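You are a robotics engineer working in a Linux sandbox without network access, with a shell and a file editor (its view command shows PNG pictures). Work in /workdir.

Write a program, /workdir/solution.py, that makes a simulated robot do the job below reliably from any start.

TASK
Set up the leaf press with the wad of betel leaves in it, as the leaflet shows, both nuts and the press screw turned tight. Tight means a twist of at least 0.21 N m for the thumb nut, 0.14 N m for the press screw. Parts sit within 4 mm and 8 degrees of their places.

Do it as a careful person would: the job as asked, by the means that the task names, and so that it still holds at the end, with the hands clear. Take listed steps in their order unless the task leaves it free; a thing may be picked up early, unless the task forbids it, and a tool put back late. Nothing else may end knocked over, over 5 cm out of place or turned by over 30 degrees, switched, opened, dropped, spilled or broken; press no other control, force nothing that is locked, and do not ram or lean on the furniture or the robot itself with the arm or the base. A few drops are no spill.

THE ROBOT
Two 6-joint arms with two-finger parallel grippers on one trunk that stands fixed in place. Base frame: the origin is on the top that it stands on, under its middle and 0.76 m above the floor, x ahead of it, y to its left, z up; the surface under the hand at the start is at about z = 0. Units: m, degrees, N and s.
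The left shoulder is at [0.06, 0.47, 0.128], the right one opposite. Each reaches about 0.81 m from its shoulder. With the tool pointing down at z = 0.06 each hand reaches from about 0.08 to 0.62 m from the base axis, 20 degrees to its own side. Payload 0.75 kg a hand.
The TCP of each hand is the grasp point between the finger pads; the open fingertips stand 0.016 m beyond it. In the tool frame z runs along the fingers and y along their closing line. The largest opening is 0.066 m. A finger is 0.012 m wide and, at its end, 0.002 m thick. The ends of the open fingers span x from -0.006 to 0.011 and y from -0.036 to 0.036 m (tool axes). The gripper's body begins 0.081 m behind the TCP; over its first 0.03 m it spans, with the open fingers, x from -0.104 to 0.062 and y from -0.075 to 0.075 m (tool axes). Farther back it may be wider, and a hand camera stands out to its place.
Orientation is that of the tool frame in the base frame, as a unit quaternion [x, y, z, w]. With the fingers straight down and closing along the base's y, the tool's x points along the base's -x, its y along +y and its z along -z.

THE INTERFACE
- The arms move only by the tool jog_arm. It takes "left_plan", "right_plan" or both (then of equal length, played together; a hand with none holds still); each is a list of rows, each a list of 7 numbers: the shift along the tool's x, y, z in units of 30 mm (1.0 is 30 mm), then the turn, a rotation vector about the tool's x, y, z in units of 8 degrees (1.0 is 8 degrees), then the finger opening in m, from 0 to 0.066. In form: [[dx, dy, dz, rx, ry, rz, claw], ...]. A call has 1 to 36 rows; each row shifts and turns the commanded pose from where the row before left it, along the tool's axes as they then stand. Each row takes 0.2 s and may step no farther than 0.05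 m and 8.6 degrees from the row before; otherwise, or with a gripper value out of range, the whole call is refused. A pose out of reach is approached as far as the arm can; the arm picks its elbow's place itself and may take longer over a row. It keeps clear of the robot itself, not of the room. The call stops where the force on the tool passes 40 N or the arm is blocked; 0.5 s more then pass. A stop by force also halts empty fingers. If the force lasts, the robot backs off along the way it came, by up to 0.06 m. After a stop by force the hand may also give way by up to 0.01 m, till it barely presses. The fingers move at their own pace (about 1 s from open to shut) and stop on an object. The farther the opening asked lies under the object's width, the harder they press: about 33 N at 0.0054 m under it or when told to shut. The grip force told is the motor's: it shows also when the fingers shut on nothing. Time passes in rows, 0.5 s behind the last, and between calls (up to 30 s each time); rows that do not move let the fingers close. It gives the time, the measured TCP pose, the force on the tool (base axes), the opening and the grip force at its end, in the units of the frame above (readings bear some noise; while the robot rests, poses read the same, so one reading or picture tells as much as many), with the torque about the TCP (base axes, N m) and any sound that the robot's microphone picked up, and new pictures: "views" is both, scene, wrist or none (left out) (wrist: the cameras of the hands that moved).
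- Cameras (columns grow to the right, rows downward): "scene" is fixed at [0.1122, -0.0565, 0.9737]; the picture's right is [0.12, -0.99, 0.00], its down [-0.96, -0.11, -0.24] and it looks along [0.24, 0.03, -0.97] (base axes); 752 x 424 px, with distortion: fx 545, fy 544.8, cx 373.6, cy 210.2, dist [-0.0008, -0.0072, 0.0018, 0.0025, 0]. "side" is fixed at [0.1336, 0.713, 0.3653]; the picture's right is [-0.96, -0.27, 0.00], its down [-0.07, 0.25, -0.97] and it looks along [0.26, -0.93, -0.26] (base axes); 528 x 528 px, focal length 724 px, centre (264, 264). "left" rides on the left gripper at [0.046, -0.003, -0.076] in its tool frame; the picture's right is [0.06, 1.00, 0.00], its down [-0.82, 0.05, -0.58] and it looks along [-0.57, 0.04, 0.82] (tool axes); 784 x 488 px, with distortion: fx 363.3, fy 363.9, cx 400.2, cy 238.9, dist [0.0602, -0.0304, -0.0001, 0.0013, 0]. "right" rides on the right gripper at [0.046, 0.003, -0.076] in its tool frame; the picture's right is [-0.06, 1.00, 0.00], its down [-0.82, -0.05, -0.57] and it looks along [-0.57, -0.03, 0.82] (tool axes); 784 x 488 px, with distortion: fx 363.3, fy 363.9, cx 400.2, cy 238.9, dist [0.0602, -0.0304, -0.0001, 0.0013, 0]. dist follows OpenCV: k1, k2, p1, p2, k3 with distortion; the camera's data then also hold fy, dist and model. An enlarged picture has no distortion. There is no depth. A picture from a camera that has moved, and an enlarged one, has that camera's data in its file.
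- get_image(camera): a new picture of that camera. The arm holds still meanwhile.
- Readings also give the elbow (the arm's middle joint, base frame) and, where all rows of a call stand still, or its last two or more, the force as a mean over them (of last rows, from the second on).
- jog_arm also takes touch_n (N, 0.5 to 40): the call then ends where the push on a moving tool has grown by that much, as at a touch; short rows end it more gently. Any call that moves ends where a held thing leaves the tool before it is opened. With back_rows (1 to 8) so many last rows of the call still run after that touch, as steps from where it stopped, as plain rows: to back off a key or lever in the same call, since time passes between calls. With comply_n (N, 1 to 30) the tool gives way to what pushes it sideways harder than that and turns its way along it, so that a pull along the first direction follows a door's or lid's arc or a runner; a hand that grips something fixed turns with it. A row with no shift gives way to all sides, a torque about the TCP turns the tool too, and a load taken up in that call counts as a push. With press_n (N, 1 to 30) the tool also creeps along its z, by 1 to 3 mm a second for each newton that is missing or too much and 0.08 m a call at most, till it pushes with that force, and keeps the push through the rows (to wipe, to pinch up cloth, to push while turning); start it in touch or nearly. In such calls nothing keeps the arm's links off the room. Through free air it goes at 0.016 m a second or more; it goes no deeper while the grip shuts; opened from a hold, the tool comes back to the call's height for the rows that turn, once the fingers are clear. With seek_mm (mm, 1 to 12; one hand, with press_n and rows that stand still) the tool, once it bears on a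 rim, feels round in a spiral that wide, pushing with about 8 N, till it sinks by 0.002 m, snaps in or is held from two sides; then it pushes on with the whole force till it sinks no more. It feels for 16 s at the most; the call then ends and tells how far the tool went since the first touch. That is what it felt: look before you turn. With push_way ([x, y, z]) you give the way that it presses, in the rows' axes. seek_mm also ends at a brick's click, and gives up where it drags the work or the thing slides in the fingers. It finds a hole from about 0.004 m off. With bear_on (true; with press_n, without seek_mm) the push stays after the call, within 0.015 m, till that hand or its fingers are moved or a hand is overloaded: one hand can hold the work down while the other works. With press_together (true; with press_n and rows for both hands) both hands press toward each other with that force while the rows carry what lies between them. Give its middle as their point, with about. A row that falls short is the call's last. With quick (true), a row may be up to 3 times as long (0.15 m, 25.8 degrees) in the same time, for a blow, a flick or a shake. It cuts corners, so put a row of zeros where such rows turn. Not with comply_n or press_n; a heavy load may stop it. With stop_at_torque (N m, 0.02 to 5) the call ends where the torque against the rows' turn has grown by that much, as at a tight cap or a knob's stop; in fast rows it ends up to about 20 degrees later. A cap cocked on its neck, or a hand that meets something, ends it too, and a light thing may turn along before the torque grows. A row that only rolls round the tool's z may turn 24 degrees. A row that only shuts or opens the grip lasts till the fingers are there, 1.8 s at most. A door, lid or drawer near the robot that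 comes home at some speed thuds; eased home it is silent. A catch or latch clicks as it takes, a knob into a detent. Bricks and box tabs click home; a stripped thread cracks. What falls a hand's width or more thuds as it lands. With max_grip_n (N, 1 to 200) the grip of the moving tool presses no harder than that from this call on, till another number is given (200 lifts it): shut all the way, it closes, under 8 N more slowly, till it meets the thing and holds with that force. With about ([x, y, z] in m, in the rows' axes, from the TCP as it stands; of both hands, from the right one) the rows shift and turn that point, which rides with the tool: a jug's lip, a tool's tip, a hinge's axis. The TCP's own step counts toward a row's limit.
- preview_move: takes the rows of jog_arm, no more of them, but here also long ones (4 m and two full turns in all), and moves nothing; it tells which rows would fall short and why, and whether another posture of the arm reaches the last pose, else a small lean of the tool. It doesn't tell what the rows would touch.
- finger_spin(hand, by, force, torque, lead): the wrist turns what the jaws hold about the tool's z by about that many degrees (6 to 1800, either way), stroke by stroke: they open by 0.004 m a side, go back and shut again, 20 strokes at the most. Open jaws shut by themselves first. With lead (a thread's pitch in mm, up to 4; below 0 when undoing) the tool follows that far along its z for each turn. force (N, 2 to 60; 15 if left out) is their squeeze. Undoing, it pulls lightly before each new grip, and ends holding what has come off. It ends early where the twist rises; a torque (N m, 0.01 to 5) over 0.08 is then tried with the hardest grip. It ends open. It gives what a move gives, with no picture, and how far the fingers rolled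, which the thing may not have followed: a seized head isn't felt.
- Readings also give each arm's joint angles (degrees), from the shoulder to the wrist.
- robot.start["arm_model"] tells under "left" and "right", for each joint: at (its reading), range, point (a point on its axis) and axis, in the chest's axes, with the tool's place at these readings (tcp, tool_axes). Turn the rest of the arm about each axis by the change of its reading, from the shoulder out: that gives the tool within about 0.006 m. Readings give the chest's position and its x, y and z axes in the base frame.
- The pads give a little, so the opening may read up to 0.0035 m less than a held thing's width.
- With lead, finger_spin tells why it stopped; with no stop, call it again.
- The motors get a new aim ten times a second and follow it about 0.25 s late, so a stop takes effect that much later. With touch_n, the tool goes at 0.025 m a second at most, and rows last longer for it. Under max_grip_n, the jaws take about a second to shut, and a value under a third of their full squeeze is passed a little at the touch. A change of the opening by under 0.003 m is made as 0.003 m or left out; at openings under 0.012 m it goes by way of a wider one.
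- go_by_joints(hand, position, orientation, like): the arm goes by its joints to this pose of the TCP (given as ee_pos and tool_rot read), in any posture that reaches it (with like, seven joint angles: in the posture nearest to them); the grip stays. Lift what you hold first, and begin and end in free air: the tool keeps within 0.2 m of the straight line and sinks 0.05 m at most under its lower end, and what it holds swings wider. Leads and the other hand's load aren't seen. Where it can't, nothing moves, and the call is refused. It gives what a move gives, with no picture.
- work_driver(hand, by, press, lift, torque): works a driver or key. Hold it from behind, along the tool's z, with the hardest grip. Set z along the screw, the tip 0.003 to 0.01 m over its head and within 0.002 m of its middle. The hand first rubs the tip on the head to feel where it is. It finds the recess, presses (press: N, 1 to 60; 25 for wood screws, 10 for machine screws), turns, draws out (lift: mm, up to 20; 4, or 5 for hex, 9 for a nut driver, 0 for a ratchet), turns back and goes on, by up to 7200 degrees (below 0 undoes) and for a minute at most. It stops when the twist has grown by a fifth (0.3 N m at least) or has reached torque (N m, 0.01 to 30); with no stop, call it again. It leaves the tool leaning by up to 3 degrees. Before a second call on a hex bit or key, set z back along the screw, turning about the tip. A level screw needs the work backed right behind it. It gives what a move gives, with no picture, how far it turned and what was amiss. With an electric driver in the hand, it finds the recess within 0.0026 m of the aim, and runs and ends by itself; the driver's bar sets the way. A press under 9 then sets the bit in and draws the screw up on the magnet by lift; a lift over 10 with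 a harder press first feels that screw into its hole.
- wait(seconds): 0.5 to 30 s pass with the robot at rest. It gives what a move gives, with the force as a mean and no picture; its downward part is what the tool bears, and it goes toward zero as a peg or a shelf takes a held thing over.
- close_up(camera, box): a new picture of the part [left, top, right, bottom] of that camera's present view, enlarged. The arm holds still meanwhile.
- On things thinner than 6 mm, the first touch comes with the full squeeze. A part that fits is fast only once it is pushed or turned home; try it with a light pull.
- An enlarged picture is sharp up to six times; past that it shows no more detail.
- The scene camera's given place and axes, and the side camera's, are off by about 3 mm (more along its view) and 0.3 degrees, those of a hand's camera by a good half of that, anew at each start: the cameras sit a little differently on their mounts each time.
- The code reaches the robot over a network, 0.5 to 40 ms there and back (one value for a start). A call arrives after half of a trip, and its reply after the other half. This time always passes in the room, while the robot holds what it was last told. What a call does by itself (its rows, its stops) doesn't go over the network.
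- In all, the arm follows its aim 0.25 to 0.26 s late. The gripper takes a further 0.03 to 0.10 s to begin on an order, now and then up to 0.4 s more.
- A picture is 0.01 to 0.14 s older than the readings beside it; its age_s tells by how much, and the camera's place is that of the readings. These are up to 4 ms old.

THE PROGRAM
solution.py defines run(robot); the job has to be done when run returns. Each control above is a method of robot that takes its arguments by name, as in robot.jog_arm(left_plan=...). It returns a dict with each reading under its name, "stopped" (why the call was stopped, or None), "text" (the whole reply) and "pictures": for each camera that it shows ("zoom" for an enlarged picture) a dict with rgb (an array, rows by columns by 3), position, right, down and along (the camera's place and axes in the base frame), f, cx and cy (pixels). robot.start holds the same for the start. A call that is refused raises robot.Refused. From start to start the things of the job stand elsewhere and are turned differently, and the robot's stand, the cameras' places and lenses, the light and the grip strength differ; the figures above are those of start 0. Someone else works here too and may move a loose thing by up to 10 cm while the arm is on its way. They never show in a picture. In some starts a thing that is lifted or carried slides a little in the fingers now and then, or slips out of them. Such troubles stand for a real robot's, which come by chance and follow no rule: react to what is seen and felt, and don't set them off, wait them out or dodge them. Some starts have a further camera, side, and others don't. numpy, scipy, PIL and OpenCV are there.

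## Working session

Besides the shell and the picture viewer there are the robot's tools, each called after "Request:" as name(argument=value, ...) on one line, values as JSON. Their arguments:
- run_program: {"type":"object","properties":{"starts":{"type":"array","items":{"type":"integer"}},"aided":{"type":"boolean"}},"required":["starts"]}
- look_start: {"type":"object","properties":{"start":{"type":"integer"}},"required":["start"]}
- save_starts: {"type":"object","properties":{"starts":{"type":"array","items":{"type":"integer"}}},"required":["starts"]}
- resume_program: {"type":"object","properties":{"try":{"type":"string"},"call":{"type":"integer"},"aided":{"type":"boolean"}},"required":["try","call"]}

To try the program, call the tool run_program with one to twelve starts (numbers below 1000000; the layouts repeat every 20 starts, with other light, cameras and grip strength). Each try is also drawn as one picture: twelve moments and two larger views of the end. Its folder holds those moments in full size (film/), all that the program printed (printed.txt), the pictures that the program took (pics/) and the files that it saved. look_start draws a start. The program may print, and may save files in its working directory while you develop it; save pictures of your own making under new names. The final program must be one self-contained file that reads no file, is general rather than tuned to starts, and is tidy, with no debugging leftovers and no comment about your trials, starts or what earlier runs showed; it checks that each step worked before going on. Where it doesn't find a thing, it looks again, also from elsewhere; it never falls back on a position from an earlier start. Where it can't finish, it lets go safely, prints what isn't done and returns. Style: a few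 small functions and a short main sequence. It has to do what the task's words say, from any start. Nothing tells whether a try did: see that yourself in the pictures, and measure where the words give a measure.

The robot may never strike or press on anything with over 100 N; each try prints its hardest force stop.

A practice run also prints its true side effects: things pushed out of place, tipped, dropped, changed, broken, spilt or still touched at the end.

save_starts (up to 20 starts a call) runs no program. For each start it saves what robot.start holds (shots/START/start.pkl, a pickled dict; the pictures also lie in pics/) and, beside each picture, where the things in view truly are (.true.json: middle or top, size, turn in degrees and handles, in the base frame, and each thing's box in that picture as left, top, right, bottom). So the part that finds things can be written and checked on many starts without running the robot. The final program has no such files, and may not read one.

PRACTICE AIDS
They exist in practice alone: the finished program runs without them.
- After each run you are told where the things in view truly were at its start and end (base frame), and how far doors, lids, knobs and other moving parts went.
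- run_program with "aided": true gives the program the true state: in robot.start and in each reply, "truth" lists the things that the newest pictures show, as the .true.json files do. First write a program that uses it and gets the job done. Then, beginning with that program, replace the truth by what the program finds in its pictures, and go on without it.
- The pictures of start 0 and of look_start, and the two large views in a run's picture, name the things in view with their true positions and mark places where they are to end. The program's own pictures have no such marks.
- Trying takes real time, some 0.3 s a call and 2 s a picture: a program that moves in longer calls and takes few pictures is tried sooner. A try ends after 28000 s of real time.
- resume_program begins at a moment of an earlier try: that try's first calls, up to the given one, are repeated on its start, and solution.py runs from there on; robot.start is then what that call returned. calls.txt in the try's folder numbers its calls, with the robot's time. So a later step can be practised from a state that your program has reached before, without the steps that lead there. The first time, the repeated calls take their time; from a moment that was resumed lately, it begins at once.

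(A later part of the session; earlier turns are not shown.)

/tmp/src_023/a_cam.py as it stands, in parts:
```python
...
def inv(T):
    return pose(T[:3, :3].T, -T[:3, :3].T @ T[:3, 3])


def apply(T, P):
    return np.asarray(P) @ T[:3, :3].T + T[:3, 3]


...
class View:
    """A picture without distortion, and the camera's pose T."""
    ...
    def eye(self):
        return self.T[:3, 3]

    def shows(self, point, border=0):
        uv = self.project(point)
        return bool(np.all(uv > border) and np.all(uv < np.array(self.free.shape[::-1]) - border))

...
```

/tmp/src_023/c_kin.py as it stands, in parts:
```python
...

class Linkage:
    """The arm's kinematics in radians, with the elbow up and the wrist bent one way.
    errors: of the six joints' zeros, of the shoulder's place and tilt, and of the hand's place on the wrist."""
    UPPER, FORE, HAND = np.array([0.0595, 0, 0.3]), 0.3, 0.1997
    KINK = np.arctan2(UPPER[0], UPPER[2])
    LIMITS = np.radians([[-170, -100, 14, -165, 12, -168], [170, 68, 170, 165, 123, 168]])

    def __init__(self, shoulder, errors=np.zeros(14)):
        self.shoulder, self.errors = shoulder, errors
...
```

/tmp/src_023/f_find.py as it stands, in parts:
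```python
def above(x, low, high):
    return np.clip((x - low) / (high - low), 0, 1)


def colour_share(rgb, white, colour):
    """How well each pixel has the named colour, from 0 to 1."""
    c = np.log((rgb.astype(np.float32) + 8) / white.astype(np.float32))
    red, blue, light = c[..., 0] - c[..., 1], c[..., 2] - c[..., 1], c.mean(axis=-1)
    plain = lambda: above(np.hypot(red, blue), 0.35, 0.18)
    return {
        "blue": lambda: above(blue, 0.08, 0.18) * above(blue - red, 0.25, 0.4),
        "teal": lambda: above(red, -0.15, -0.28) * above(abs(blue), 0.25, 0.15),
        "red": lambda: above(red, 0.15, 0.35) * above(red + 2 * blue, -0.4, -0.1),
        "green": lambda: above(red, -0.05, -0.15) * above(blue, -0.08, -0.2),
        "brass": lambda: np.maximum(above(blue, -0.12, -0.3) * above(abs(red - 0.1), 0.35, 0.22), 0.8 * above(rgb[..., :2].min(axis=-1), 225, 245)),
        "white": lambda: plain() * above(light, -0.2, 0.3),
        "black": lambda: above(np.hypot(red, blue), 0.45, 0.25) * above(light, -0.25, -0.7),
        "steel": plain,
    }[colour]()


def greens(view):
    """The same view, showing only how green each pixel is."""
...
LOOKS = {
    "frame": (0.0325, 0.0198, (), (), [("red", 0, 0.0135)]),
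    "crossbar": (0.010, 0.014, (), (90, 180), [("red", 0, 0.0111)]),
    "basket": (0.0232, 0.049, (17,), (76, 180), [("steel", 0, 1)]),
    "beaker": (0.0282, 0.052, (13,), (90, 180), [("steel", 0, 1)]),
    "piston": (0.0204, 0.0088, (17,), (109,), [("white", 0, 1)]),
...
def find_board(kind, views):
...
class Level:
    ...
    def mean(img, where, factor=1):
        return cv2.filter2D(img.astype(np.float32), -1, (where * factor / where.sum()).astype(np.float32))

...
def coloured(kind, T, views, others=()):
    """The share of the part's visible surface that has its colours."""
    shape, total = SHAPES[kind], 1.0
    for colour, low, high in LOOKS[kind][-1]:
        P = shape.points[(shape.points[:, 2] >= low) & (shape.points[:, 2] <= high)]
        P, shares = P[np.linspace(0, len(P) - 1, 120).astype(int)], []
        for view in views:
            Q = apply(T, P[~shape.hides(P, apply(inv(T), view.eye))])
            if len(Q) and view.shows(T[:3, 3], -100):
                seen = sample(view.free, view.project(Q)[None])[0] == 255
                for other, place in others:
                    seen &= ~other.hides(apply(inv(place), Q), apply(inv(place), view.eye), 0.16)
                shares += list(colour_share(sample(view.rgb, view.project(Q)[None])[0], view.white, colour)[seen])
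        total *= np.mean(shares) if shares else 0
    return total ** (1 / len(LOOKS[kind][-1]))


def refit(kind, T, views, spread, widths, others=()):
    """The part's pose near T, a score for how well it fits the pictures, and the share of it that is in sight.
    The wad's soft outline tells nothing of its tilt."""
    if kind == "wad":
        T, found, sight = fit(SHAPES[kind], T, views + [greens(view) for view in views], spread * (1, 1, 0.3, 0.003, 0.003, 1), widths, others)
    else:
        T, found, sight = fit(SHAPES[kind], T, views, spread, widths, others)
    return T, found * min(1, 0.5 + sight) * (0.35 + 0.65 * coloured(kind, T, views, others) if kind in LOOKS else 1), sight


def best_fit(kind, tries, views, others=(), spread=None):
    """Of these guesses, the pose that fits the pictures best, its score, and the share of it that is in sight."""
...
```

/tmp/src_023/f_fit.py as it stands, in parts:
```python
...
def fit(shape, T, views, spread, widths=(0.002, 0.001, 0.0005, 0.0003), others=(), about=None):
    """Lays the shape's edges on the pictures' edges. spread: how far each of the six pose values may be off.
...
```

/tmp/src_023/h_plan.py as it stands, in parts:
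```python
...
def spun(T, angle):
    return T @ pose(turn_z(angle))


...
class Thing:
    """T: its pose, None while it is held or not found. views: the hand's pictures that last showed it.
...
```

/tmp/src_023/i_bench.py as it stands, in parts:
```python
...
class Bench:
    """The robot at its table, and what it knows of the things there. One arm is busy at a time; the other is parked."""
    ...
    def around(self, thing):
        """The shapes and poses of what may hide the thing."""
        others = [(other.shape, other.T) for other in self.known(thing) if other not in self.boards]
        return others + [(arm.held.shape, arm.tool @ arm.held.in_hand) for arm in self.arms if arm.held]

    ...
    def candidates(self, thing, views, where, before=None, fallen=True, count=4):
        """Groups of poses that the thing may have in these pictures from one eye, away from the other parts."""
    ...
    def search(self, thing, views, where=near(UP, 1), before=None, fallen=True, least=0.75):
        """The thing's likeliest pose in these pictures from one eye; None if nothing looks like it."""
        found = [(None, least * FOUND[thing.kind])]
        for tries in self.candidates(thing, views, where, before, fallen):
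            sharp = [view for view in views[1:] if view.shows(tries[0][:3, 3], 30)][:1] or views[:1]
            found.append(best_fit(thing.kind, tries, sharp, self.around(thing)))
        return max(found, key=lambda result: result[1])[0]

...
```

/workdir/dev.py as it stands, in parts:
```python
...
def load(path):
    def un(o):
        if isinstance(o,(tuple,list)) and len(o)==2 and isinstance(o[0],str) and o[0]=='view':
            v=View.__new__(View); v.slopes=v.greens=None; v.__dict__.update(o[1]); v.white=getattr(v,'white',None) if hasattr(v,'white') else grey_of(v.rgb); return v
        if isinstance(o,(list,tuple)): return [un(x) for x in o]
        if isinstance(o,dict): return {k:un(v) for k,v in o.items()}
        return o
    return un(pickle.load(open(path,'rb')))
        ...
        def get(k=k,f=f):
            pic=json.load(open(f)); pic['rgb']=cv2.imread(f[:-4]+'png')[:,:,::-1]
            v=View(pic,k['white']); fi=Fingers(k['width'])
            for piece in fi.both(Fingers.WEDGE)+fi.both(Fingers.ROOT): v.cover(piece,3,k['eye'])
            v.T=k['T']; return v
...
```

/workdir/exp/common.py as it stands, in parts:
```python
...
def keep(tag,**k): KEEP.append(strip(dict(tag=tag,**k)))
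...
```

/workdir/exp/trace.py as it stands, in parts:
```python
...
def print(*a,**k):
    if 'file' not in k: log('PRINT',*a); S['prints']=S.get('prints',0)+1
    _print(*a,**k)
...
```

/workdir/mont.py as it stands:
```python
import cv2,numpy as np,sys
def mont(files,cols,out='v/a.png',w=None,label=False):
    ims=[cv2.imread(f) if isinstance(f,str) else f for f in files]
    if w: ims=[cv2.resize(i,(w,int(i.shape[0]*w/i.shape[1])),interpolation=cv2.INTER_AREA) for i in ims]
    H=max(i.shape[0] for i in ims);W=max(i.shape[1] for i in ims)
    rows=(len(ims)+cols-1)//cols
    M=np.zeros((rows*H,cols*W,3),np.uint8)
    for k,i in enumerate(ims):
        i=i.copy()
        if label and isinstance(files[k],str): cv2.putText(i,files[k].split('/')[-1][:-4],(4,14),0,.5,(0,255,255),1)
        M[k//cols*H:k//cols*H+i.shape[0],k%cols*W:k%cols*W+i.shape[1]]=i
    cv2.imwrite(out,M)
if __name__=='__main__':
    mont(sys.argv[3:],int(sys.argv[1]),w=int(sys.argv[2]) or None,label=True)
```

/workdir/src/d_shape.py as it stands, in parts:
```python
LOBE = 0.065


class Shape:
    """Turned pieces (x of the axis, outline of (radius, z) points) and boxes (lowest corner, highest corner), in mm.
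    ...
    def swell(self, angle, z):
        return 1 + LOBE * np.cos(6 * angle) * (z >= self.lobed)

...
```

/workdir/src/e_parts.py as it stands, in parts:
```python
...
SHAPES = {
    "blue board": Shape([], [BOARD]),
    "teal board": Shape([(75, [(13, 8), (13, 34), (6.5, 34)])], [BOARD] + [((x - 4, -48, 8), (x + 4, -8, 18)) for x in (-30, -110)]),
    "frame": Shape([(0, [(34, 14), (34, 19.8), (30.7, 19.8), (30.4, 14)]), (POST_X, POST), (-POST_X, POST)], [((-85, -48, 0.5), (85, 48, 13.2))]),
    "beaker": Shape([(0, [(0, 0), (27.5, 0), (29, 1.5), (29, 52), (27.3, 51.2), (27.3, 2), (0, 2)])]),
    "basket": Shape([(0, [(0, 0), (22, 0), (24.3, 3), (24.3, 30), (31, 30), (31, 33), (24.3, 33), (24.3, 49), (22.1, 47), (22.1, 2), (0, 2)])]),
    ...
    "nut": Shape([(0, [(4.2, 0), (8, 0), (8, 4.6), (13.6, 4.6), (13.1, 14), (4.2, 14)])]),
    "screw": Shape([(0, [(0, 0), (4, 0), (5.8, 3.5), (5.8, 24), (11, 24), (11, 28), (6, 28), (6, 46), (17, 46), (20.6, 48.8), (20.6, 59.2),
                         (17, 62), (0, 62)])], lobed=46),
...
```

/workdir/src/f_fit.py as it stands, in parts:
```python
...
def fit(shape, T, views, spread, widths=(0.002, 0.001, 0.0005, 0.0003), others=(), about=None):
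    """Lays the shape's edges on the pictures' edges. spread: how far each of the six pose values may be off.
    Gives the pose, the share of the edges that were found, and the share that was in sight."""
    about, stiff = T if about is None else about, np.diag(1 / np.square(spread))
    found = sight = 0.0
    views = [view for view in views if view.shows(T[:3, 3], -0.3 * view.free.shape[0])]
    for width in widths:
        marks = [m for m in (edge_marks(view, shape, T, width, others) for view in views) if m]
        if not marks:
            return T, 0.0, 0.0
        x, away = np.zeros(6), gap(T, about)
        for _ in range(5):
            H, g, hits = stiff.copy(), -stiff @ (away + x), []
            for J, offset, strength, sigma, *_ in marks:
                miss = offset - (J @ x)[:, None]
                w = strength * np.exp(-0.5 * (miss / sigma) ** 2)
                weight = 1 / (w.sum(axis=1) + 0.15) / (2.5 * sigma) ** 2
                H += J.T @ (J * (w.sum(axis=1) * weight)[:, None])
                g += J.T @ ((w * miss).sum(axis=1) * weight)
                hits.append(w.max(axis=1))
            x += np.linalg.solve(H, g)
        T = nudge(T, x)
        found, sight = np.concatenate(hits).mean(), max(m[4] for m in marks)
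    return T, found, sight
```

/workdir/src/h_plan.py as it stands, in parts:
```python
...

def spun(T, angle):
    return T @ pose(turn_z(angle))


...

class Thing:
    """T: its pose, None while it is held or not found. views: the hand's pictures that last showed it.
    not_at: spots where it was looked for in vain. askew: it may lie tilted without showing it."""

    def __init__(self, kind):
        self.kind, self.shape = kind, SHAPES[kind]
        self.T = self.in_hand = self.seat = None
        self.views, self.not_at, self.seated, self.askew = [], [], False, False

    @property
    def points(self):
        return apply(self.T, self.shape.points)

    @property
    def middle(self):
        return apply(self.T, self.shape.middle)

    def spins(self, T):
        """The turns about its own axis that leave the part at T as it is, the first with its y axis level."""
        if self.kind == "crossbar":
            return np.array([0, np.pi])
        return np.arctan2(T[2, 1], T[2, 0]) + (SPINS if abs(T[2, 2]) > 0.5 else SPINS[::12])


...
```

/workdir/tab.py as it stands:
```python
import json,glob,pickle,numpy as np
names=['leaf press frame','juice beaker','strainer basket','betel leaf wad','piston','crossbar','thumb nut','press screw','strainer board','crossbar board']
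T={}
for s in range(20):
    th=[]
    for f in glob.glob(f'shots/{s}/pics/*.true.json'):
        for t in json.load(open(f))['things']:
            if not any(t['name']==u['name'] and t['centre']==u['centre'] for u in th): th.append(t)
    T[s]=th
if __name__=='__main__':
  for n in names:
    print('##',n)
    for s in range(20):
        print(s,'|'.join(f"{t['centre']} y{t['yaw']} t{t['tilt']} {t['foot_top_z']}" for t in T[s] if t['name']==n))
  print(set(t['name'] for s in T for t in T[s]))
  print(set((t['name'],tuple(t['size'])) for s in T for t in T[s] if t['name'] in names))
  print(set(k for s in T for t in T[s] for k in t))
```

View /workdir/v/a.png

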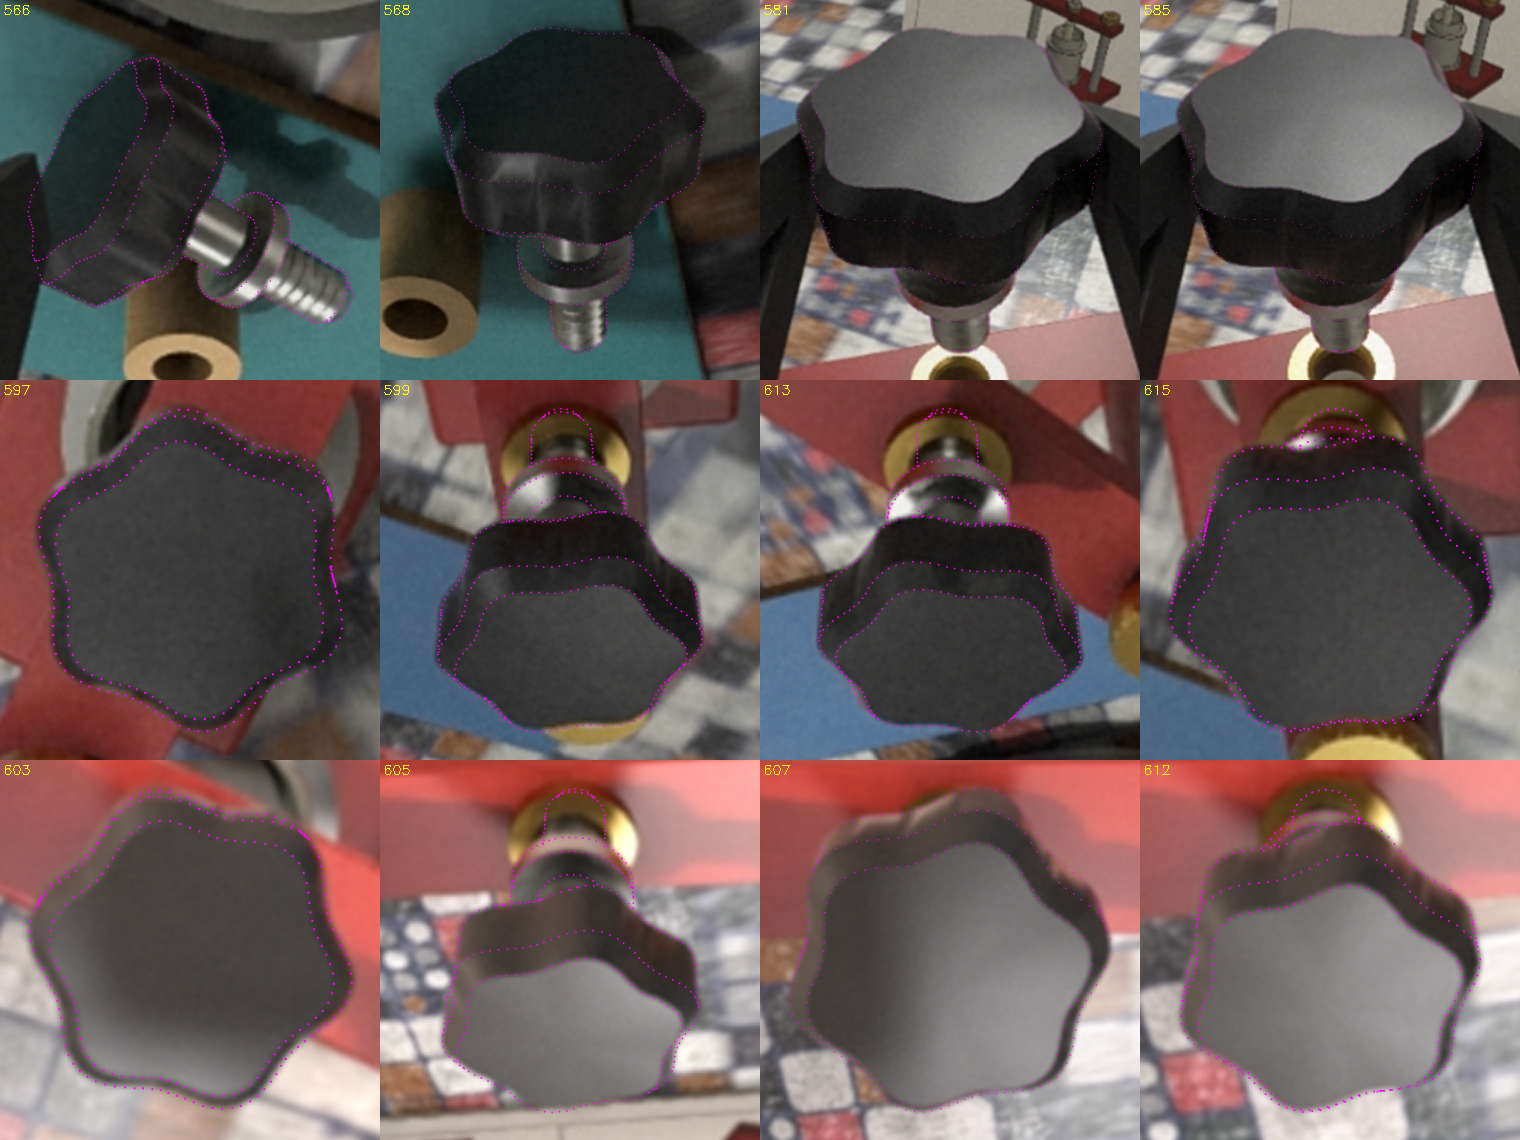

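```bash
cd /workdir; python3 - <<'E'
p='src/d_shape.py'; s=open(p).read()
s=s.replace("LOBE = 0.065\n\n\n","").replace("1 + LOBE * np.cos","1 + 0.072 * np.cos")
open(p,'w').write(s)
p='src/e_parts.py'; s=open(p).read()
s=s.replace("""(17, 46), (20.6, 48.8), (20.6, 59.2),""","""(17, 46), (19.6, 49), (19.6, 59),""")
open(p,'w').write(s)
p='src/f_fit.py'; s=open(p).read()
s=s.replace('''    about, stiff = T if about is None else about, np.diag(1 / np.square(spread))
''','''    about, binds = T if about is None else about, np.eye(6)
    if shape.lobed < np.inf:
        binds[3:, 3:] -= 0.95 * np.outer(T[:3, 2], T[:3, 2])
    stiff = binds @ np.diag(1 / np.square(spread)) @ binds
''').replace("spread: how far each of the six pose values may be off.","spread: how far each of the six pose values may be off; lobes turn freely.")
open(p,'w').write(s)
p='src/f_find.py'; s=open(p).read()
old=s[s.index('''    if kind == "wad":
        T, found, sight'''):s.index("    return T, found * min(1, 0.5 + sight)")]
new='''    shown = views
    if kind == "wad":
        shown, spread = views + [greens(view) for view in views], spread * (1, 1, 0.3, 0.003, 0.003, 1)
    turns = (0, -0.35, 0.35) if kind == "screw" and widths[0] > 0.002 else (0,)
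    T, found, sight = max((fit(SHAPES[kind], spun(T, turn), shown, spread, widths, others) for turn in turns), key=lambda result: result[1])
'''
s=s.replace(old,new)
open(p,'w').write(s)
p='src/h_plan.py'; s=open(p).read()
a=s.index("def spun"); b=s.index("class Thing")
blk=s[a:b]; s=s[:a]+s[b:]
open(p,'w').write(s)
p='src/c_kin.py'; s=open(p).read()
s=s.replace("class Linkage:",blk+"class Linkage:")
open(p,'w').write(s)
E
cat t_det2.py; ls shots runs/006_start21; ls runs/023_start24/pics | head -12
```

```text
from t_det import *
ims=[]
for name,views,truth in scenes():
    if len(sys.argv)>1 and not any(a in name for a in sys.argv[1:]): continue
    w=grey_of(views[0].rgb)
    for v in views: v.white=w
    print(name)
    B=[find_board(k,views[1:])[0] for k in ('blue board','teal board')]
    for k in os.environ.get('K','').split() or LOOKS:
        t0=time.time()
        near=lambda P: np.any([(abs(apply(inv(T),P)[...,:2])<(.19,.082)).all(axis=-1) for T in B],axis=0)|(k=='frame')
        P=guesses(k,views,near,4); res=[]
        for p in P:
            vs=[v for v in views[1:] if v.shows(p[0][:3,3],30)][:1] or views[:1]
            T,s=best_fit(k,p,vs); c=apply(T,UP*SHAPES[k].points[:,2].max()/2)
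            t=min((t for t in truth if NAMES.get(t['name'])==k),key=lambda t:np.linalg.norm(c-t['centre']),default=None)
            d=np.linalg.norm(c-t['centre']) if t else 1
            res.append(f"{s:.2f}"+(f"*[{d*1000:.0f}mm z{(c[2]-t['centre'][2])*1000:.0f} t{np.degrees(np.arccos(T[2,2])):.0f}/{t['tilt']}]" if d<.02 else ''))
        print('  ',k,' '.join(res),f'{time.time()-t0:.1f}s')
runs/006_start21:
calls.txt
data.pkl
film
film.png
pics
printed.txt
solution.py

shots:
0
1
10
11
12
13
14
15
16
17
18
19
2
3
4
5
6
7
8
9
000_left.json
000_left.png
000_right.json
000_right.png
000_scene.json
000_scene.png
000_side.json
000_side.png
004_scene.json
004_scene.png
005_zoom.json
005_zoom.png
```

```bash
cd /workdir; cat >> dev.py <<'E'
NAMES={'leaf press frame':'frame','juice beaker':'beaker','strainer basket':'basket','betel leaf wad':'wad','piston':'piston','crossbar':'crossbar','thumb nut':'nut','press screw':'screw','strainer board':'blue board','crossbar board':'teal board'}
def pic(f):
    p=json.load(open(f[:-4]+'.json' if f.endswith('.png') else f)); p['rgb']=cv2.imread(f.rsplit('.',1)[0]+'.png')[:,:,::-1]; return p
def surveys(run):
    """list of [whole, zooms...] per survey"""
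    fs=sorted(glob.glob(f'/workdir/runs/{run}/pics/*.json'),key=lambda f:int(os.path.basename(f).split('_')[0])); out=[]; white=None
    for f in fs:
        b=os.path.basename(f)
        if b.startswith('000') or 'true' in b: continue
        if b.endswith('scene.json'): out.append([f])
        elif b.endswith('zoom.json'): out[-1].append(f)
    return out
def views_of(fs,white=None):
    w=View(pic(fs[0]),white); return [w]+[View(pic(f),w.white) for f in fs[1:]]
def fake_bench(views):
    B=Bench.__new__(Bench); B.arms=[]; B.boards=[Thing("blue board"),Thing("teal board")]; B.frame=Thing('frame')
    B.parts=[Thing(k) for k in ("crossbar","basket","beaker","piston","wad","screw","nut","nut")]; B.scene=views
    for b in B.boards: b.T=find_board(b.kind,views[1:] or views)
    B.frame.T=B.search(B.frame,views); return B
def truth0(start): return json.load(open(f'/workdir/shots/{start%20}/pics/000_scene.true.json'))['things']
def fmt(T): return 'None' if T is None else f"{np.round(T[:3,3]*1000,1)} t{np.degrees(np.arccos(np.clip(T[2,2],-1,1))):.0f}"
E
cat > t_s6.py <<'E'
from dev import *
for s in (21,23,24,25,27,28):
    V=views_of(surveys(f'023_start{s}')[0]); B=fake_bench(V)
    on_board = lambda P: np.any([(abs(apply(inv(board.T), P)[..., :2]) < (0.19, 0.082)).all(axis=-1) for board in B.boards], axis=0)
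    for p in B.parts[:5]: p.T=B.search(p,V,on_board,fallen=False)
    p=B.parts[5]; t0=time.time(); res=[]
    tr=[t for t in truth0(s) if t['name']=='press screw'][0]
    for tries in B.candidates(p,V,on_board,None,False):
        sharp=[v for v in V[1:] if v.shows(tries[0][:3,3],30)][:1] or V[:1]
        T,sc,_=best_fit('screw',tries,sharp,B.around(p)); d=np.linalg.norm(apply(T,p.shape.middle)-tr['centre'])
        res.append((round(float(sc),2),int(d*1000)))
    print(s,sorted(res,reverse=True),f'{time.time()-t0:.0f}s')
E
./py t_s6.py
cat > t_s7.py <<'E'
from dev import *
for c,d,T in pickle.load(open('/tmp/sv.pkl','rb')):
    v=View.__new__(View); v.__dict__.update(d)
    T,s,sight=best_fit('screw',[T],[v]); print(c,round(s,2),round(coloured('screw',T,[v]),2),fmt(T))
E
./py t_s7.py
```

```text
21 [(0.26, 16), (0.17, 38), (0.14, 418), (0.14, 157), (0.14, 61), (0.13, 403), (0.12, 417), (0.12, 402), (0.11, 412), (0.11, 166), (0.1, 87), (0.06, 64)] 10s
23 [(0.37, 3), (0.13, 25), (0.11, 363), (0.11, 139), (0.1, 144), (0.1, 141), (0.1, 140), (0.1, 137), (0.09, 152), (0.08, 213), (0.08, 93), (0.07, 152)] 9s
24 [(0.41, 7), (0.14, 102), (0.14, 15), (0.12, 493), (0.12, 24), (0.1, 448), (0.1, 94), (0.09, 273), (0.09, 134), (0.09, 104), (0.08, 121), (0.06, 113)] 9s
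25 [(0.4, 7), (0.18, 49), (0.14, 441), (0.14, 287), (0.14, 18), (0.13, 449), (0.12, 445), (0.11, 74), (0.1, 76), (0.1, 73), (0.1, 42), (0.08, 231)] 9s
27 [(0.39, 6), (0.13, 506), (0.12, 301), (0.11, 542), (0.11, 105), (0.11, 74), (0.11, 39), (0.1, 518), (0.09, 282), (0.09, 150), (0.09, 121), (0.09, 86)] 9s
28 [(0.29, 10), (0.18, 406), (0.17, 310), (0.15, 183), (0.15, 21), (0.14, 166), (0.12, 165), (0.11, 14), (0.09, 145), (0.09, 65), (0.08, 87), (0.07, 403)] 9s
564 0.38 0.84 [ 356.20 -269.00   29.70] t88
566 0.37 0.82 [ 355.50 -269.20   28.90] t89
568 0.39 0.81 [ 356.70 -269.50   29.60] t88
581 0.36 0.46 [254.80 -47.80 158.30] t1
585 0.35 0.45 [257.70 -45.70 143.40] t2
597 0.22 0.0 [253.80 -44.80 121.60] t4
599 0.35 0.47 [257.70 -44.80 119.00] t3
613 0.35 0.47 [257.00 -45.20 118.40] t2
615 0.24 0.13 [256.00 -48.30 121.40] t2
603 0.23 0.0 [ 245.20   61.10  121.10] t5
605 0.27 0.4 [ 241.00   60.70  119.20] t3
607 0.21 0.0 [ 239.90   59.60  120.60] t1
612 0.25 0.16 [ 240.40   60.50  120.50] t2
614 0.22 0.1 [ 240.10   59.50  120.50] t2
```

```bash
cd /workdir; python3 - <<'E'
p='src/f_find.py'; s=open(p).read()
s=s.replace('''    shape, total = SHAPES[kind], 1.0
''','''    shape, shares = SHAPES[kind], []
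''').replace('''        P, shares = P[np.linspace(0, len(P) - 1, 120).astype(int)], []
''','''        P = P[np.linspace(0, len(P) - 1, 120).astype(int)]
''').replace('''        total *= np.mean(shares) if shares else 0
    return total ** (1 / len(LOOKS[kind][-1]))
''','''    return np.mean(shares) if shares else 0
''').replace("above(light, -0.25, -0.7),","(0.4 + 0.6 * above(light, -0.1, -0.7)),")
open(p,'w').write(s)
E
./py t_s7.py; ./py t_s6.py | cut -c1-80
```

```text
564 0.38 0.86 [ 356.20 -269.00   29.70] t88
566 0.38 0.84 [ 355.50 -269.20   28.90] t89
568 0.39 0.82 [ 356.70 -269.50   29.60] t88
581 0.45 0.69 [254.80 -47.80 158.30] t1
585 0.43 0.67 [257.70 -45.70 143.40] t2
597 0.48 0.67 [253.80 -44.80 121.60] t4
599 0.41 0.63 [257.70 -44.80 119.00] t3
613 0.41 0.62 [257.00 -45.20 118.40] t2
615 0.38 0.53 [256.00 -48.30 121.40] t2
603 0.56 0.76 [ 245.20   61.10  121.10] t5
605 0.32 0.59 [ 241.00   60.70  119.20] t3
607 0.46 0.62 [ 239.90   59.60  120.60] t1
612 0.37 0.47 [ 240.40   60.50  120.50] t2
614 0.38 0.56 [ 240.10   59.50  120.50] t2
21 [(0.26, 16), (0.22, 38), (0.2, 32), (0.19, 162), (0.17, 419), (0.17, 418), (0
23 [(0.18, 433), (0.15, 97), (0.14, 139), (0.13, 152), (0.13, 142), (0.13, 141),
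24 [(0.42, 7), (0.18, 38), (0.17, 102), (0.16, 520), (0.16, 493), (0.15, 94), (0
25 [(0.4, 7), (0.25, 49), (0.17, 287), (0.15, 441), (0.15, 136), (0.15, 75), (0.
27 [(0.42, 6), (0.19, 54), (0.16, 74), (0.16, 65), (0.13, 542), (0.13, 120), (0.
28 [(0.34, 2), (0.21, 370), (0.2, 406), (0.19, 310), (0.18, 166), (0.17, 183), (
```

```bash
cd /workdir; W=220 ./lg 023_start27 711 900 | grep -v "travel\|confirm teal\|search\|survey" | sed 's/learnt \[[^|]*|/|/' | cut -c1-200 | head -60
```

```text
711   look l move | frame [298, -22, 72] y-75 t0; nut [315, -81, 134] y139 t0; nut [282, 38, 134] y-36 t0
711    fit sits nut 0.52/0.91 [-1.2 -1.1 0.0][-2.1 0.2 0.1] 
711  sits nut True
711 === MOUNT screw t 0 cpu 179s
715   look r look_at | screw [440, -272, 31] y-105 t180
717   look r look_at | screw [440, -272, 31] y-105 t180
717  inspect screw 0.11 0.11 0.09 0.08 best [475.4 -175.5 32.2] t92 y94 lost: ['screw']
727   look r look_at | screw [440, -272, 31] y-105 t180
729   look r look_at | screw [440, -272, 31] y-105 t180
729    fit confirm frame 0.46/0.44 [4.3 2.1 -0.0][0.0 -0.0 2.8] 
729  inspect screw 0.13 0.10 0.09 0.08 best [292.4 -32.5 72.8] t177 y-180 lost: ['screw']
731   look r look_at | screw [440, -272, 31] y-105 t180
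733   look r look_at | screw [440, -272, 31] y-105 t180
733  inspect screw 0.14 0.13 0.10 0.10 best [426.7 -325.1 20.9] t89 y173 lost: ['screw']
735   look r look_at | screw [440, -272, 31] y-105 t180
737   look r look_at | screw [440, -272, 31] y-105 t180
737  inspect screw 0.13 0.12 0.09 0.09 best [431.1 -325.4 16.1] t82 y174 lost: ['screw']
739   look r look_at | screw [440, -272, 31] y-105 t180
741   look r look_at | screw [440, -272, 31] y-105 t180
741  inspect screw 0.12 0.12 0.10 0.09 best [432.1 -323.4 17.8] t87 y174 lost: ['screw']
743   look r look_at | screw [440, -272, 31] y-105 t180
745   look r look_at | screw [440, -272, 31] y-105 t180
747   look r look_at | screw [440, -272, 31] y-105 t180
749   look r look_at | screw [440, -272, 31] y-105 t180
751   look r look_at | screw [440, -272, 31] y-105 t180
751  inspect screw 0.38 0.38 0.15 0.14 best [445.8 -272.7 62.3] t179 y180 lost: []
751 PRINT Trying again: no way to bring the screw to its place.
753   fingers back_off 45 -> 45.1 0.0 [-0.1 -0.3 0.2][-0.2 0.1 0.1]
756   look r look_at | screw [440, -272, 31] y-105 t180
758   look r look_at | screw [440, -272, 31] y-105 t180
758  inspect screw 0.39 0.13 0.11 0.10 best [445.8 -273.0 61.8] t179 y-180 lost: []
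758 PRINT Trying again: no way to bring the screw to its place.
760   fingers back_off 55 -> 55.3 0.0 [-0.5 -0.3 0.0][-0.1 0.1 -0.1]
763   look r look_at | screw [440, -272, 31] y-105 t180
765   look r look_at | screw [440, -272, 31] y-105 t180
765  inspect screw 0.33 0.12 0.08 0.07 best [445.9 -272.7 62.0] t179 y-180 lost: []
765 PRINT Trying again: no way to bring the screw to its place.
765 Traceback (most recent call last):
765 END cpu 262s mem 444
```

```bash
cd /workdir; cat > t_hist.py <<'E'
from dev import *
run=sys.argv[1]; last={}
for k in pickle.load(open(f'runs/{run}/keep.pkl','rb')):
    seen={}
    for t in k['truth']:
        n=NAMES.get(t['name'],t['name'])
        if len(sys.argv)>2 and not any(a in n for a in sys.argv[2:]): continue
        c=np.array(t['centre']); L=last.setdefault(n,[])
        if not any(np.linalg.norm(c-o)<.004 for o in L):
            L.append(c); print(k['call'],n,[round(x*1000) for x in c],'y',t.get('yaw'),'t',t.get('tilt'))
E
./py t_hist.py 023_start27 screw sugar; echo; ./py t_hist.py 023_start23 nut; echo;  ./py t_hist.py 023_start28 nut screw | head -50; ./py tab.py | cut -c1-200 | head -24
```

```text
11 screw [443, -218, 29] y 78.0 t 90
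11 steel cup of rock sugar [420, -305, 20] y -90.0 t 0
185 screw [440, -272, 31] y -105.0 t 180
185 steel cup of rock sugar [414, -316, 20] y -87.0 t 0

11 nut [263, -126, 8] y 175.0 t 11
11 nut [437, -183, 15] y -162.0 t 0
231 nut [306, -66, 179] y -178.0 t 1
235 nut [304, -63, 161] y -177.0 t 1
250 nut [486, -55, 13] y 160.0 t 90

11 nut [363, -228, 15] y -89.0 t 0
11 nut [232, -146, 15] y -179.0 t 0
11 screw [310, -143, 29] y 178.0 t 90
217 nut [223, -191, 15] y -179.0 t 0
267 nut [306, -60, 178] y -158.0 t 1
271 nut [304, -61, 162] y -158.0 t 0
284 nut [305, -60, 141] y -158.0 t 0
345 nut [305, -60, 136] y -17.0 t 0
378 nut [349, -54, 134] y -146.0 t 0
459 nut [279, 51, 177] y 54.0 t 2
463 nut [287, 55, 161] y 53.0 t 0
475 nut [288, 53, 142] y 53.0 t 0
539 nut [288, 53, 137] y 135.0 t 0
567 nut [292, 55, 135] y 47.0 t 2
567 nut [353, -53, 135] y -151.0 t 2
612 nut [308, 62, 134] y 33.0 t 0
## leaf press frame
0 [0.325, -0.035, 0.072] y-57.0 t0 [0.0, 0.143]
1 [0.248, 0.055, 0.072] y-96.0 t0 [0.0, 0.143]
2 [0.342, -0.062, 0.072] y-102.0 t0 [0.0, 0.143]
3 [0.301, -0.004, 0.072] y-87.0 t0 [0.0, 0.143]
4 [0.265, -0.039, 0.072] y-61.0 t0 [0.0, 0.143]
5 [0.287, 0.01, 0.072] y-64.0 t0 [0.0, 0.143]
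6 [0.299, 0.063, 0.072] y-82.0 t0 [0.0, 0.143]
7 [0.29, -0.015, 0.072] y-73.0 t0 [0.0, 0.143]
8 [0.29, 0.0, 0.072] y-76.0 t0 [0.0, 0.143]
9 [0.259, -0.1, 0.072] y-106.0 t0 [0.0, 0.143]
10 [0.355, 0.048, 0.072] y-113.0 t0 [0.0, 0.143]
11 [0.35, 0.033, 0.072] y-88.0 t0 [0.0, 0.143]
12 [0.325, 0.062, 0.072] y-89.0 t0 [0.0, 0.143]
13 [0.277, -0.048, 0.072] y-97.0 t0 [0.0, 0.143]
14 [0.277, 0.015, 0.072] y-95.0 t0 [0.0, 0.143]
15 [0.289, 0.022, 0.072] y-99.0 t0 [0.0, 0.143]
16 [0.301, -0.105, 0.072] y-99.0 t0 [0.0, 0.143]
17 [0.296, -0.051, 0.072] y-112.0 t0 [0.0, 0.143]
18 [0.248, 0.052, 0.072] y-85.0 t0 [0.0, 0.143]
19 [0.25, -0.059, 0.072] y80.0 t0 [0.0, 0.143]
## juice beaker
0 [0.239, 0.132, 0.034] y110.0 t0 [0.008, 0.06]
1 [0.17, 0.271, 0.034] y-171.0 t0 [0.008, 0.06]
```

```bash
cd /workdir; ls runs/023_start27/film; W=200 ./lg 023_start27 155 190 | sed 's/learnt \[[^|]*|/|/' | cut -c1-190 | head -30; grep -c . runs/023_start27/calls.txt; grep -n -i "heard\|thud" runs/023_start2[1-8]/log.txt | cut -c1-160 | head -20
```

```text
00_0s.png
01_56s.png
02_101s.png
03_143s.png
04_204s.png
05_304s.png
06_469s.png
07_611s.png
08_790s.png
09_876s.png
10_1015s.png
11_1139s.png
162   ease left 1.0 [0.1 2.9 -1.0][1.0 0.3 -0.5] 28.1/0.9/2 21.4/1.3/3 16.5/0.9/2 9.0/1.1/2 5.7/0.9/5 4.1/2.0/9 3.8/2.4/10 2.7/2.7/11 1.3/3.0/11 1.1/2.9/9 1.0/2.9/9
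164   fingers let_go 25 -> 25.2 0.1 [0.7 -0.4 0.0][-0.1 -0.2 0.2]
166   look l move | piston [292, -16, 82] y-128 t0
166    fit sits piston 0.29/0.65 [-0.8 -2.0 -0.2][-0.4 0.2 -0.0] 
166  sits piston True
166 === MOUNT crossbar t 0 cpu 55s
167   travel l use [250.0 470.0 270.0] tilt 0 miss [5.2 0.7 2.4][0.5 0.2 0.1]
168   travel r look_at [231.7 -179.6 251.5] tilt 0 miss [-0.7 -0.1 -1.4][-0.3 0.4 0.1]
169   look r look_at | crossbar [192, -250, 20] y24 t37
170   travel r look_at [240.3 -278.2 96.9] tilt 0 miss [0.0 0.9 -2.4][-0.7 0.4 -0.1]
171   look r look_at | crossbar [192, -250, 20] y24 t37
172   travel r look_at [194.7 -300.8 96.9] tilt 0 miss [0.1 3.4 -1.5][-0.3 0.4 0.0]
173   look r look_at | crossbar [192, -250, 20] y24 t37
173    fit confirm nut 0.56/1.00 [-1.7 -0.1 4.0][-1.3 5.6 0.3] 
173    fit confirm nut 0.30/1.00 [-2.6 4.6 4.2][22.3 -1.3 5.6] 
173    search inspect nut 0.47 0.35 0.33 0.33 best [234.6 -141.8 9.7] t36 y1 -> None
173  inspect crossbar 0.65 0.65 0.65 0.63 best [196.1 -245.7 13.2] t35 y24 lost: []
173  route crossbar right lean 0 h3 SEAT 1.7s
174   travel r approach [208.8 -274.7 58.2] tilt 35 miss [1.5 -0.8 -1.1][-0.6 0.1 -0.4]
175   look r approach | crossbar [192, -250, 20] y24 t37
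175    fit approach crossbar 0.70/0.76 [0.5 0.3 -0.1][2.2 1.5 0.5] 
182   ease left 0.2 [0.1 0.2 -0.2][0.2 -0.1 -0.0] 29.9/1.7/3 24.3/1.2/4 17.8/1.0/3 11.2/0.7/3 4.6/0.3/2 2.0/0.8/3 0.2/0.1/3
184   fingers clasp 0 -> 29.7 28.1 [-0.1 -0.3 -0.1][-0.3 0.1 -0.2]
185   look r check_hand | crossbar [191, -249, 20] y24 t35
185    fit check_hand crossbar 0.62/0.70 [-0.1 0.7 0.0][0.6 -0.3 0.4] 
186  route crossbar right lean 1 h3 SEAT 0.0s
187   travel r lower [295.1 -12.8 190.7] tilt 1 miss [-0.3 0.9 4.0][0.8 -0.1 0.0]
188   look r check_hand | crossbar [289, -17, 174] y107 t0
188    fit check_hand crossbar 0.62/0.70 [0.1 -0.3 0.0][0.9 -0.0 -0.2] 
190   ease left -0.7 [0.8 -0.6 0.7][-0.0 -0.2 -0.2] 5.7/1.3/1 -0.7/1.0/0
765
runs/023_start23/log.txt:194:247    ! jog_arm {} {'heard': 'thud'}
```

View /workdir/runs/023_start27/film.png

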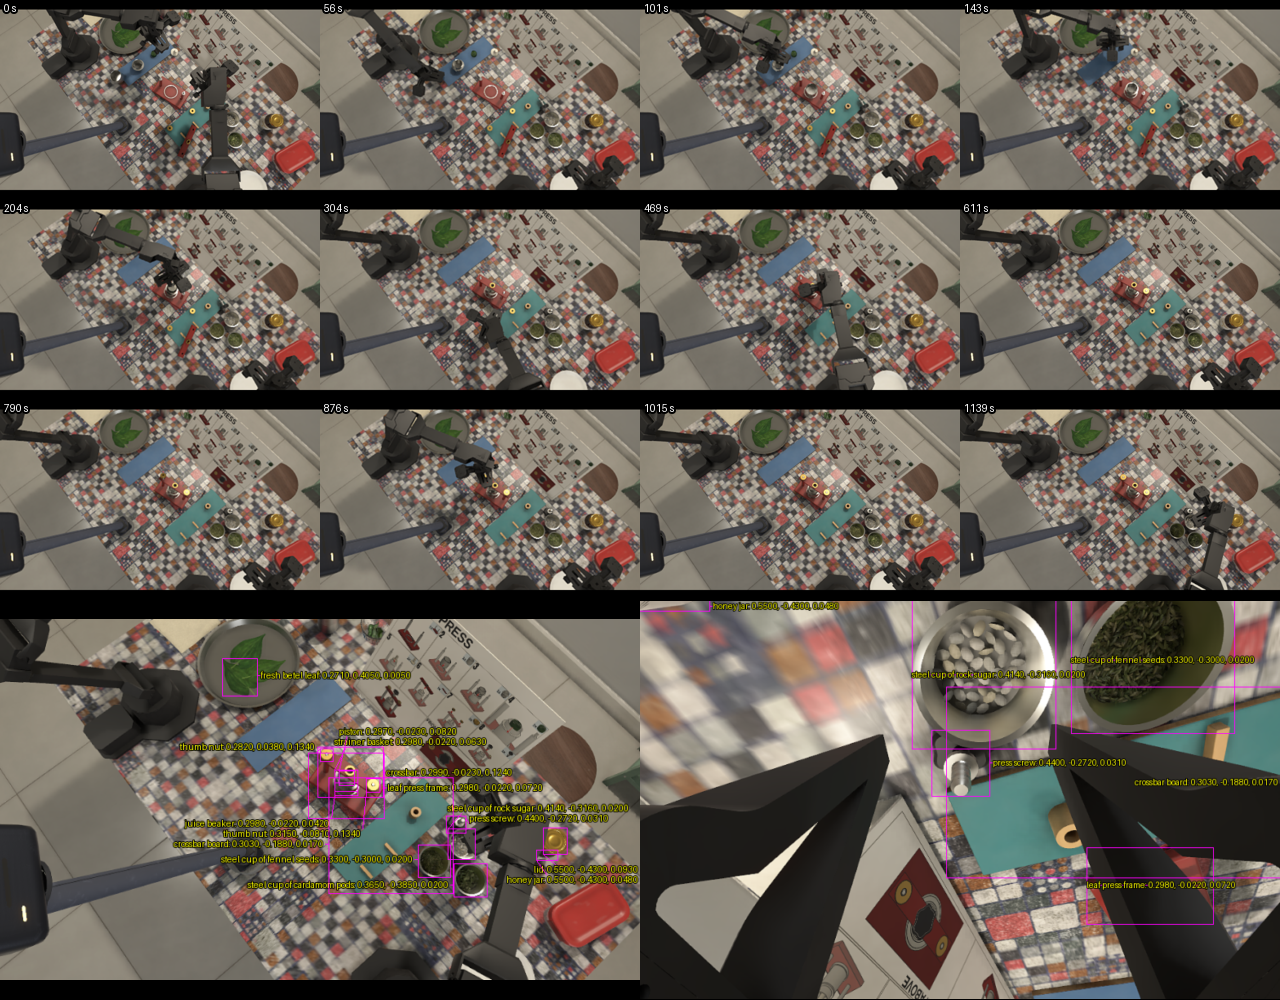

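```bash
cd /workdir; python3 - <<'E'
import cv2,glob,numpy as np
fs=sorted(glob.glob('runs/023_start27/film/*.png'))[:6]
ims=[cv2.imread(f) for f in fs]; h,w=ims[0].shape[:2]
print(h,w)
cv2.imwrite('v/a.png',np.hstack([cv2.resize(i[int(h*.42):int(h*.85),int(w*.58):int(w*.82)],(250,250),interpolation=cv2.INTER_CUBIC) for i in ims]))
E
W=260 ./lg 023_start23 228 252 | sed 's/learnt \[[^|]*|/|/' | cut -c1-240; sed -n '1p;5p;100p;150p;160p;166p' runs/023_start27/calls.txt | cut -c1-100
```

```text
400 640
228   look r check_hand | nut [264, -127, 9] y-178 t11; nut [437, -183, 15] y-162 t0
228    fit check_hand nut 0.64/0.71 [-2.2 -1.1 2.7][0.2 -2.0 -0.1] loose
228    fit check_hand nut 0.57/0.70 [-0.7 -1.2 0.0][0.4 -0.0 -0.3] 
229  route nut right lean 20 h10 SEAT 0.0s
230   travel r lower [306.4 -62.6 196.8] tilt 20 miss [-0.1 2.2 -1.4][0.3 -0.2 0.2]
231   look r check_hand | nut [306, -66, 179] y-178 t1; nut [437, -183, 15] y-162 t0
231    fit check_hand nut 0.63/0.71 [-1.6 -0.1 2.5][0.3 -2.1 -0.1] loose
231    fit check_hand nut 0.57/0.68 [-0.0 -0.0 0.0][0.2 -0.3 -0.1] 
234   ease left -0.5 [1.4 -1.2 0.5][0.2 -0.1 -0.2] 9.4/1.0/1 2.5/1.7/2 -0.5/1.9/1
235   look r check_hand | nut [304, -63, 161] y-177 t1; nut [437, -183, 15] y-162 t0
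235    fit check_hand nut 0.61/0.71 [-1.7 -0.1 3.0][0.2 -2.1 -0.1] loose
235    fit check_hand nut 0.55/0.69 [0.0 -0.1 0.0][0.2 -0.0 -0.1] 
238   ease left -1.2 [-0.2 -0.0 1.2][-0.1 -0.3 0.0] 2.1/0.3/2 1.0/0.9/3 -1.2/0.2/2
241   ease left 4.0 [-2.6 -0.5 -4.0][-0.4 0.5 0.1] 4.3/1.6/4 4.3/2.2/7 4.0/2.7/12
245   ease left -3.7 [-5.4 -0.6 3.7][-0.7 0.6 0.1] 12.7/3.4/15 10.5/5.2/14 6.3/7.0/16 -3.7/5.4/11
247    ! jog_arm {} {'heard': 'thud'}
247   fingers let_go 35 -> 35.3 0.1 [-0.4 0.2 -0.1][-0.0 0.1 -0.1]
249   travel r look_at [245.7 -93.3 192.4] tilt 17 miss [0.1 2.4 0.3][0.0 0.2 -0.1]
250   look r look_at | nut [486, -55, 13] y160 t90; nut [437, -183, 15] y-162 t0
251   travel r look_at [257.5 -44.4 210.9] tilt 0 miss [0.1 -1.1 -0.2][0.0 0.3 -0.2]
252   look r look_at | nut [486, -55, 13] y160 t90; nut [437, -183, 15] y-162 t0
252    fit confirm frame 0.38/0.59 [0.2 -1.8 0.1][0.0 -0.0 -1.0] 
252  inspect nut 0.29 0.29 0.17 0.14 best [333.1 -102.0 21.1] t83 y99 lost: ['nut']
1 3.9 s jog_arm
5 8.0 s close_up
100 148.9 s jog_arm
150 204.8 s jog_arm
160 212.3 s jog_arm
166 217.7 s get_image
```

View /workdir/v/a.png

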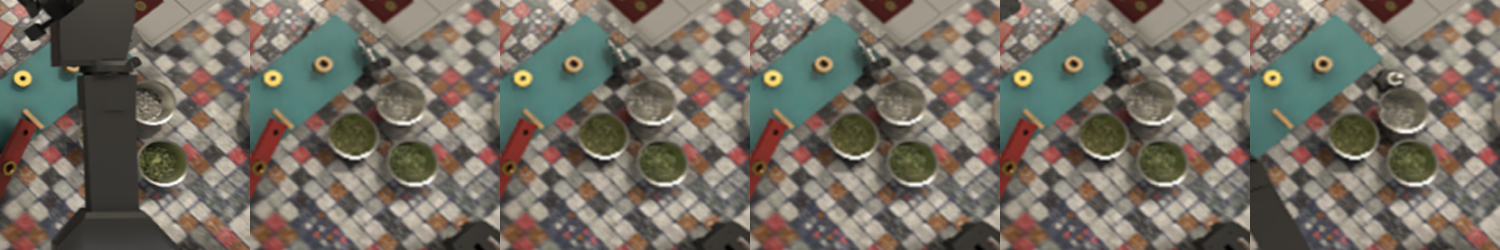

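```bash
cd /workdir; grep -B2 -A1 "seek moved" runs/0[12]*/log.txt | cut -c1-260 | head -24; echo; for k in nut crossbar basket beaker piston; do echo $k; grep -h "fit check_hand $k.*loose" runs/023*/log.txt | awk '{print $5,$6,$7,$8}' | cut -d']' -f1 | tr '\n' ';' | cut -c1-900; echo; done
```

```text
runs/018_start21/log.txt- 88   ease left 34.9 [-1.4 2.1 -34.9][0.3 0.3 0.0] 34.9/2.5/3N
runs/018_start21/log.txt- 89    ! jog_arm {'press_n': 6, 'seek_mm': 4, 'push_way': [0.005281108657304292, -0.009383295935156596, 0.9999420301441194]} {'stopped': 'stopped in row 4 (left hand): it sank and bears again, or is held from two sides; the commanded p
runs/018_start21/log.txt: 89   seek moved [-1.1 0.4 -35.0][-0.7 0.1 0.0]
runs/018_start21/log.txt- 89   ease left -0.1 [-0.2 2.4 0.1][1.0 0.2 -0.0] 
--
runs/018_start25/log.txt-378   ease left 16.1 [-1.8 1.9 -16.1][0.6 0.3 0.3] 32.6/2.2/2N 24.8/0.8/2N 19.5/0.8/3N 18.5/1.1/3N 16.1/2.6/10N
runs/018_start25/log.txt-379    ! jog_arm {'press_n': 6, 'seek_mm': 4, 'push_way': [0.0009277686438880864, -0.01253781109338769, 0.9999209681461482]} {'stopped': 'stopped in row 4 (left hand): it sank and bears again, or is held from two sides; the commanded p
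runs/018_start25/log.txt:379   seek moved [-0.8 -0.3 -7.2][0.2 0.0 -0.0]
runs/018_start25/log.txt-380    ! jog_arm {} {"left joints allow a turn about the tool's z of": [80.0, -260.0]}
--
runs/018_start25/log.txt-398   ease left 14.1 [0.6 3.0 -14.1][0.7 0.1 0.0] 32.1/2.4/1N 27.3/1.6/2N 22.3/1.5/3N 17.9/1.8/5N 14.1/3.0/11N
runs/018_start25/log.txt-399    ! jog_arm {'press_n': 6, 'seek_mm': 4, 'push_way': [0.022016070042996393, -0.025676171785561065, 0.9994278497531977]} {"left joints allow a turn about the tool's z of": [160.0, -190.0], 'the left tool went since the first touch'
runs/018_start25/log.txt:399   seek moved [-0.3 -0.3 -5.3][0.2 -0.1 0.0]
runs/018_start25/log.txt-400    ! jog_arm {} {"left joints allow a turn about the tool's z of": [160.0, -190.0]}

nut
0.59/0.66 [-0.1 -1.4 -1.1;0.57/0.83 [-2.0 -0.1 3.6;0.64/0.71 [-2.2 -1.1 2.7;0.63/0.71 [-1.6 -0.1 2.5;0.61/0.71 [-1.7 -0.1 3.0;0.78/0.70 [-0.8 -0.5 1.4;0.57/0.70 [-1.4 0.0 2.1;0.62/0.70 [-1.0 0.0 1.5;0.74/0.68 [-1.3 -0.7 1.0;0.62/0.67 [-1.0 -0.0 1.5;0.69/0.68 [-0.9 -1.4 0.4;0.66/0.67 [-0.7 -0.1 1.6;0.66/0.66 [-1.9 2.9 3.0;0.67/0.65 [-1.7 0.1 2.9;0.68/0.65 [-2.0 0.0 3.2;0.61/0.77 [-0.6 0.5 2.6;0.65/0.68 [-2.5 0.9 1.3;0.72/0.67 [-0.8 0.0 1.5;0.69/0.67 [-0.7 -0.0 1.4;

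crossbar
0.65/0.79 [-0.9 -1.3 0.0;0.53/0.70 [-0.7 1.4 0.5;0.57/0.69 [-0.0 0.1 3.6;0.55/0.70 [-0.7 2.0 0.4;

basket
0.47/0.85 [1.9 0.2 3.2;0.61/0.84 [-1.7 -0.2 2.7;0.58/0.84 [-0.0 -0.1 2.7;

beaker
0.37/0.88 [-1.8 0.8 0.1;0.45/0.89 [-0.4 -0.1 4.6;0.44/0.87 [-1.1 2.0 0.3;

piston
0.41/0.66 [-0.7 -1.2 -0.9;0.31/0.69 [1.9 -0.2 2.5;0.52/0.85 [-0.3 -0.1 6.9;0.54/0.68 [-0.0 -1.5 0.3;0.37/0.72 [2.3 -0.6 3.4;0.36/0.69 [-0.7 -1.3 0.9;
```

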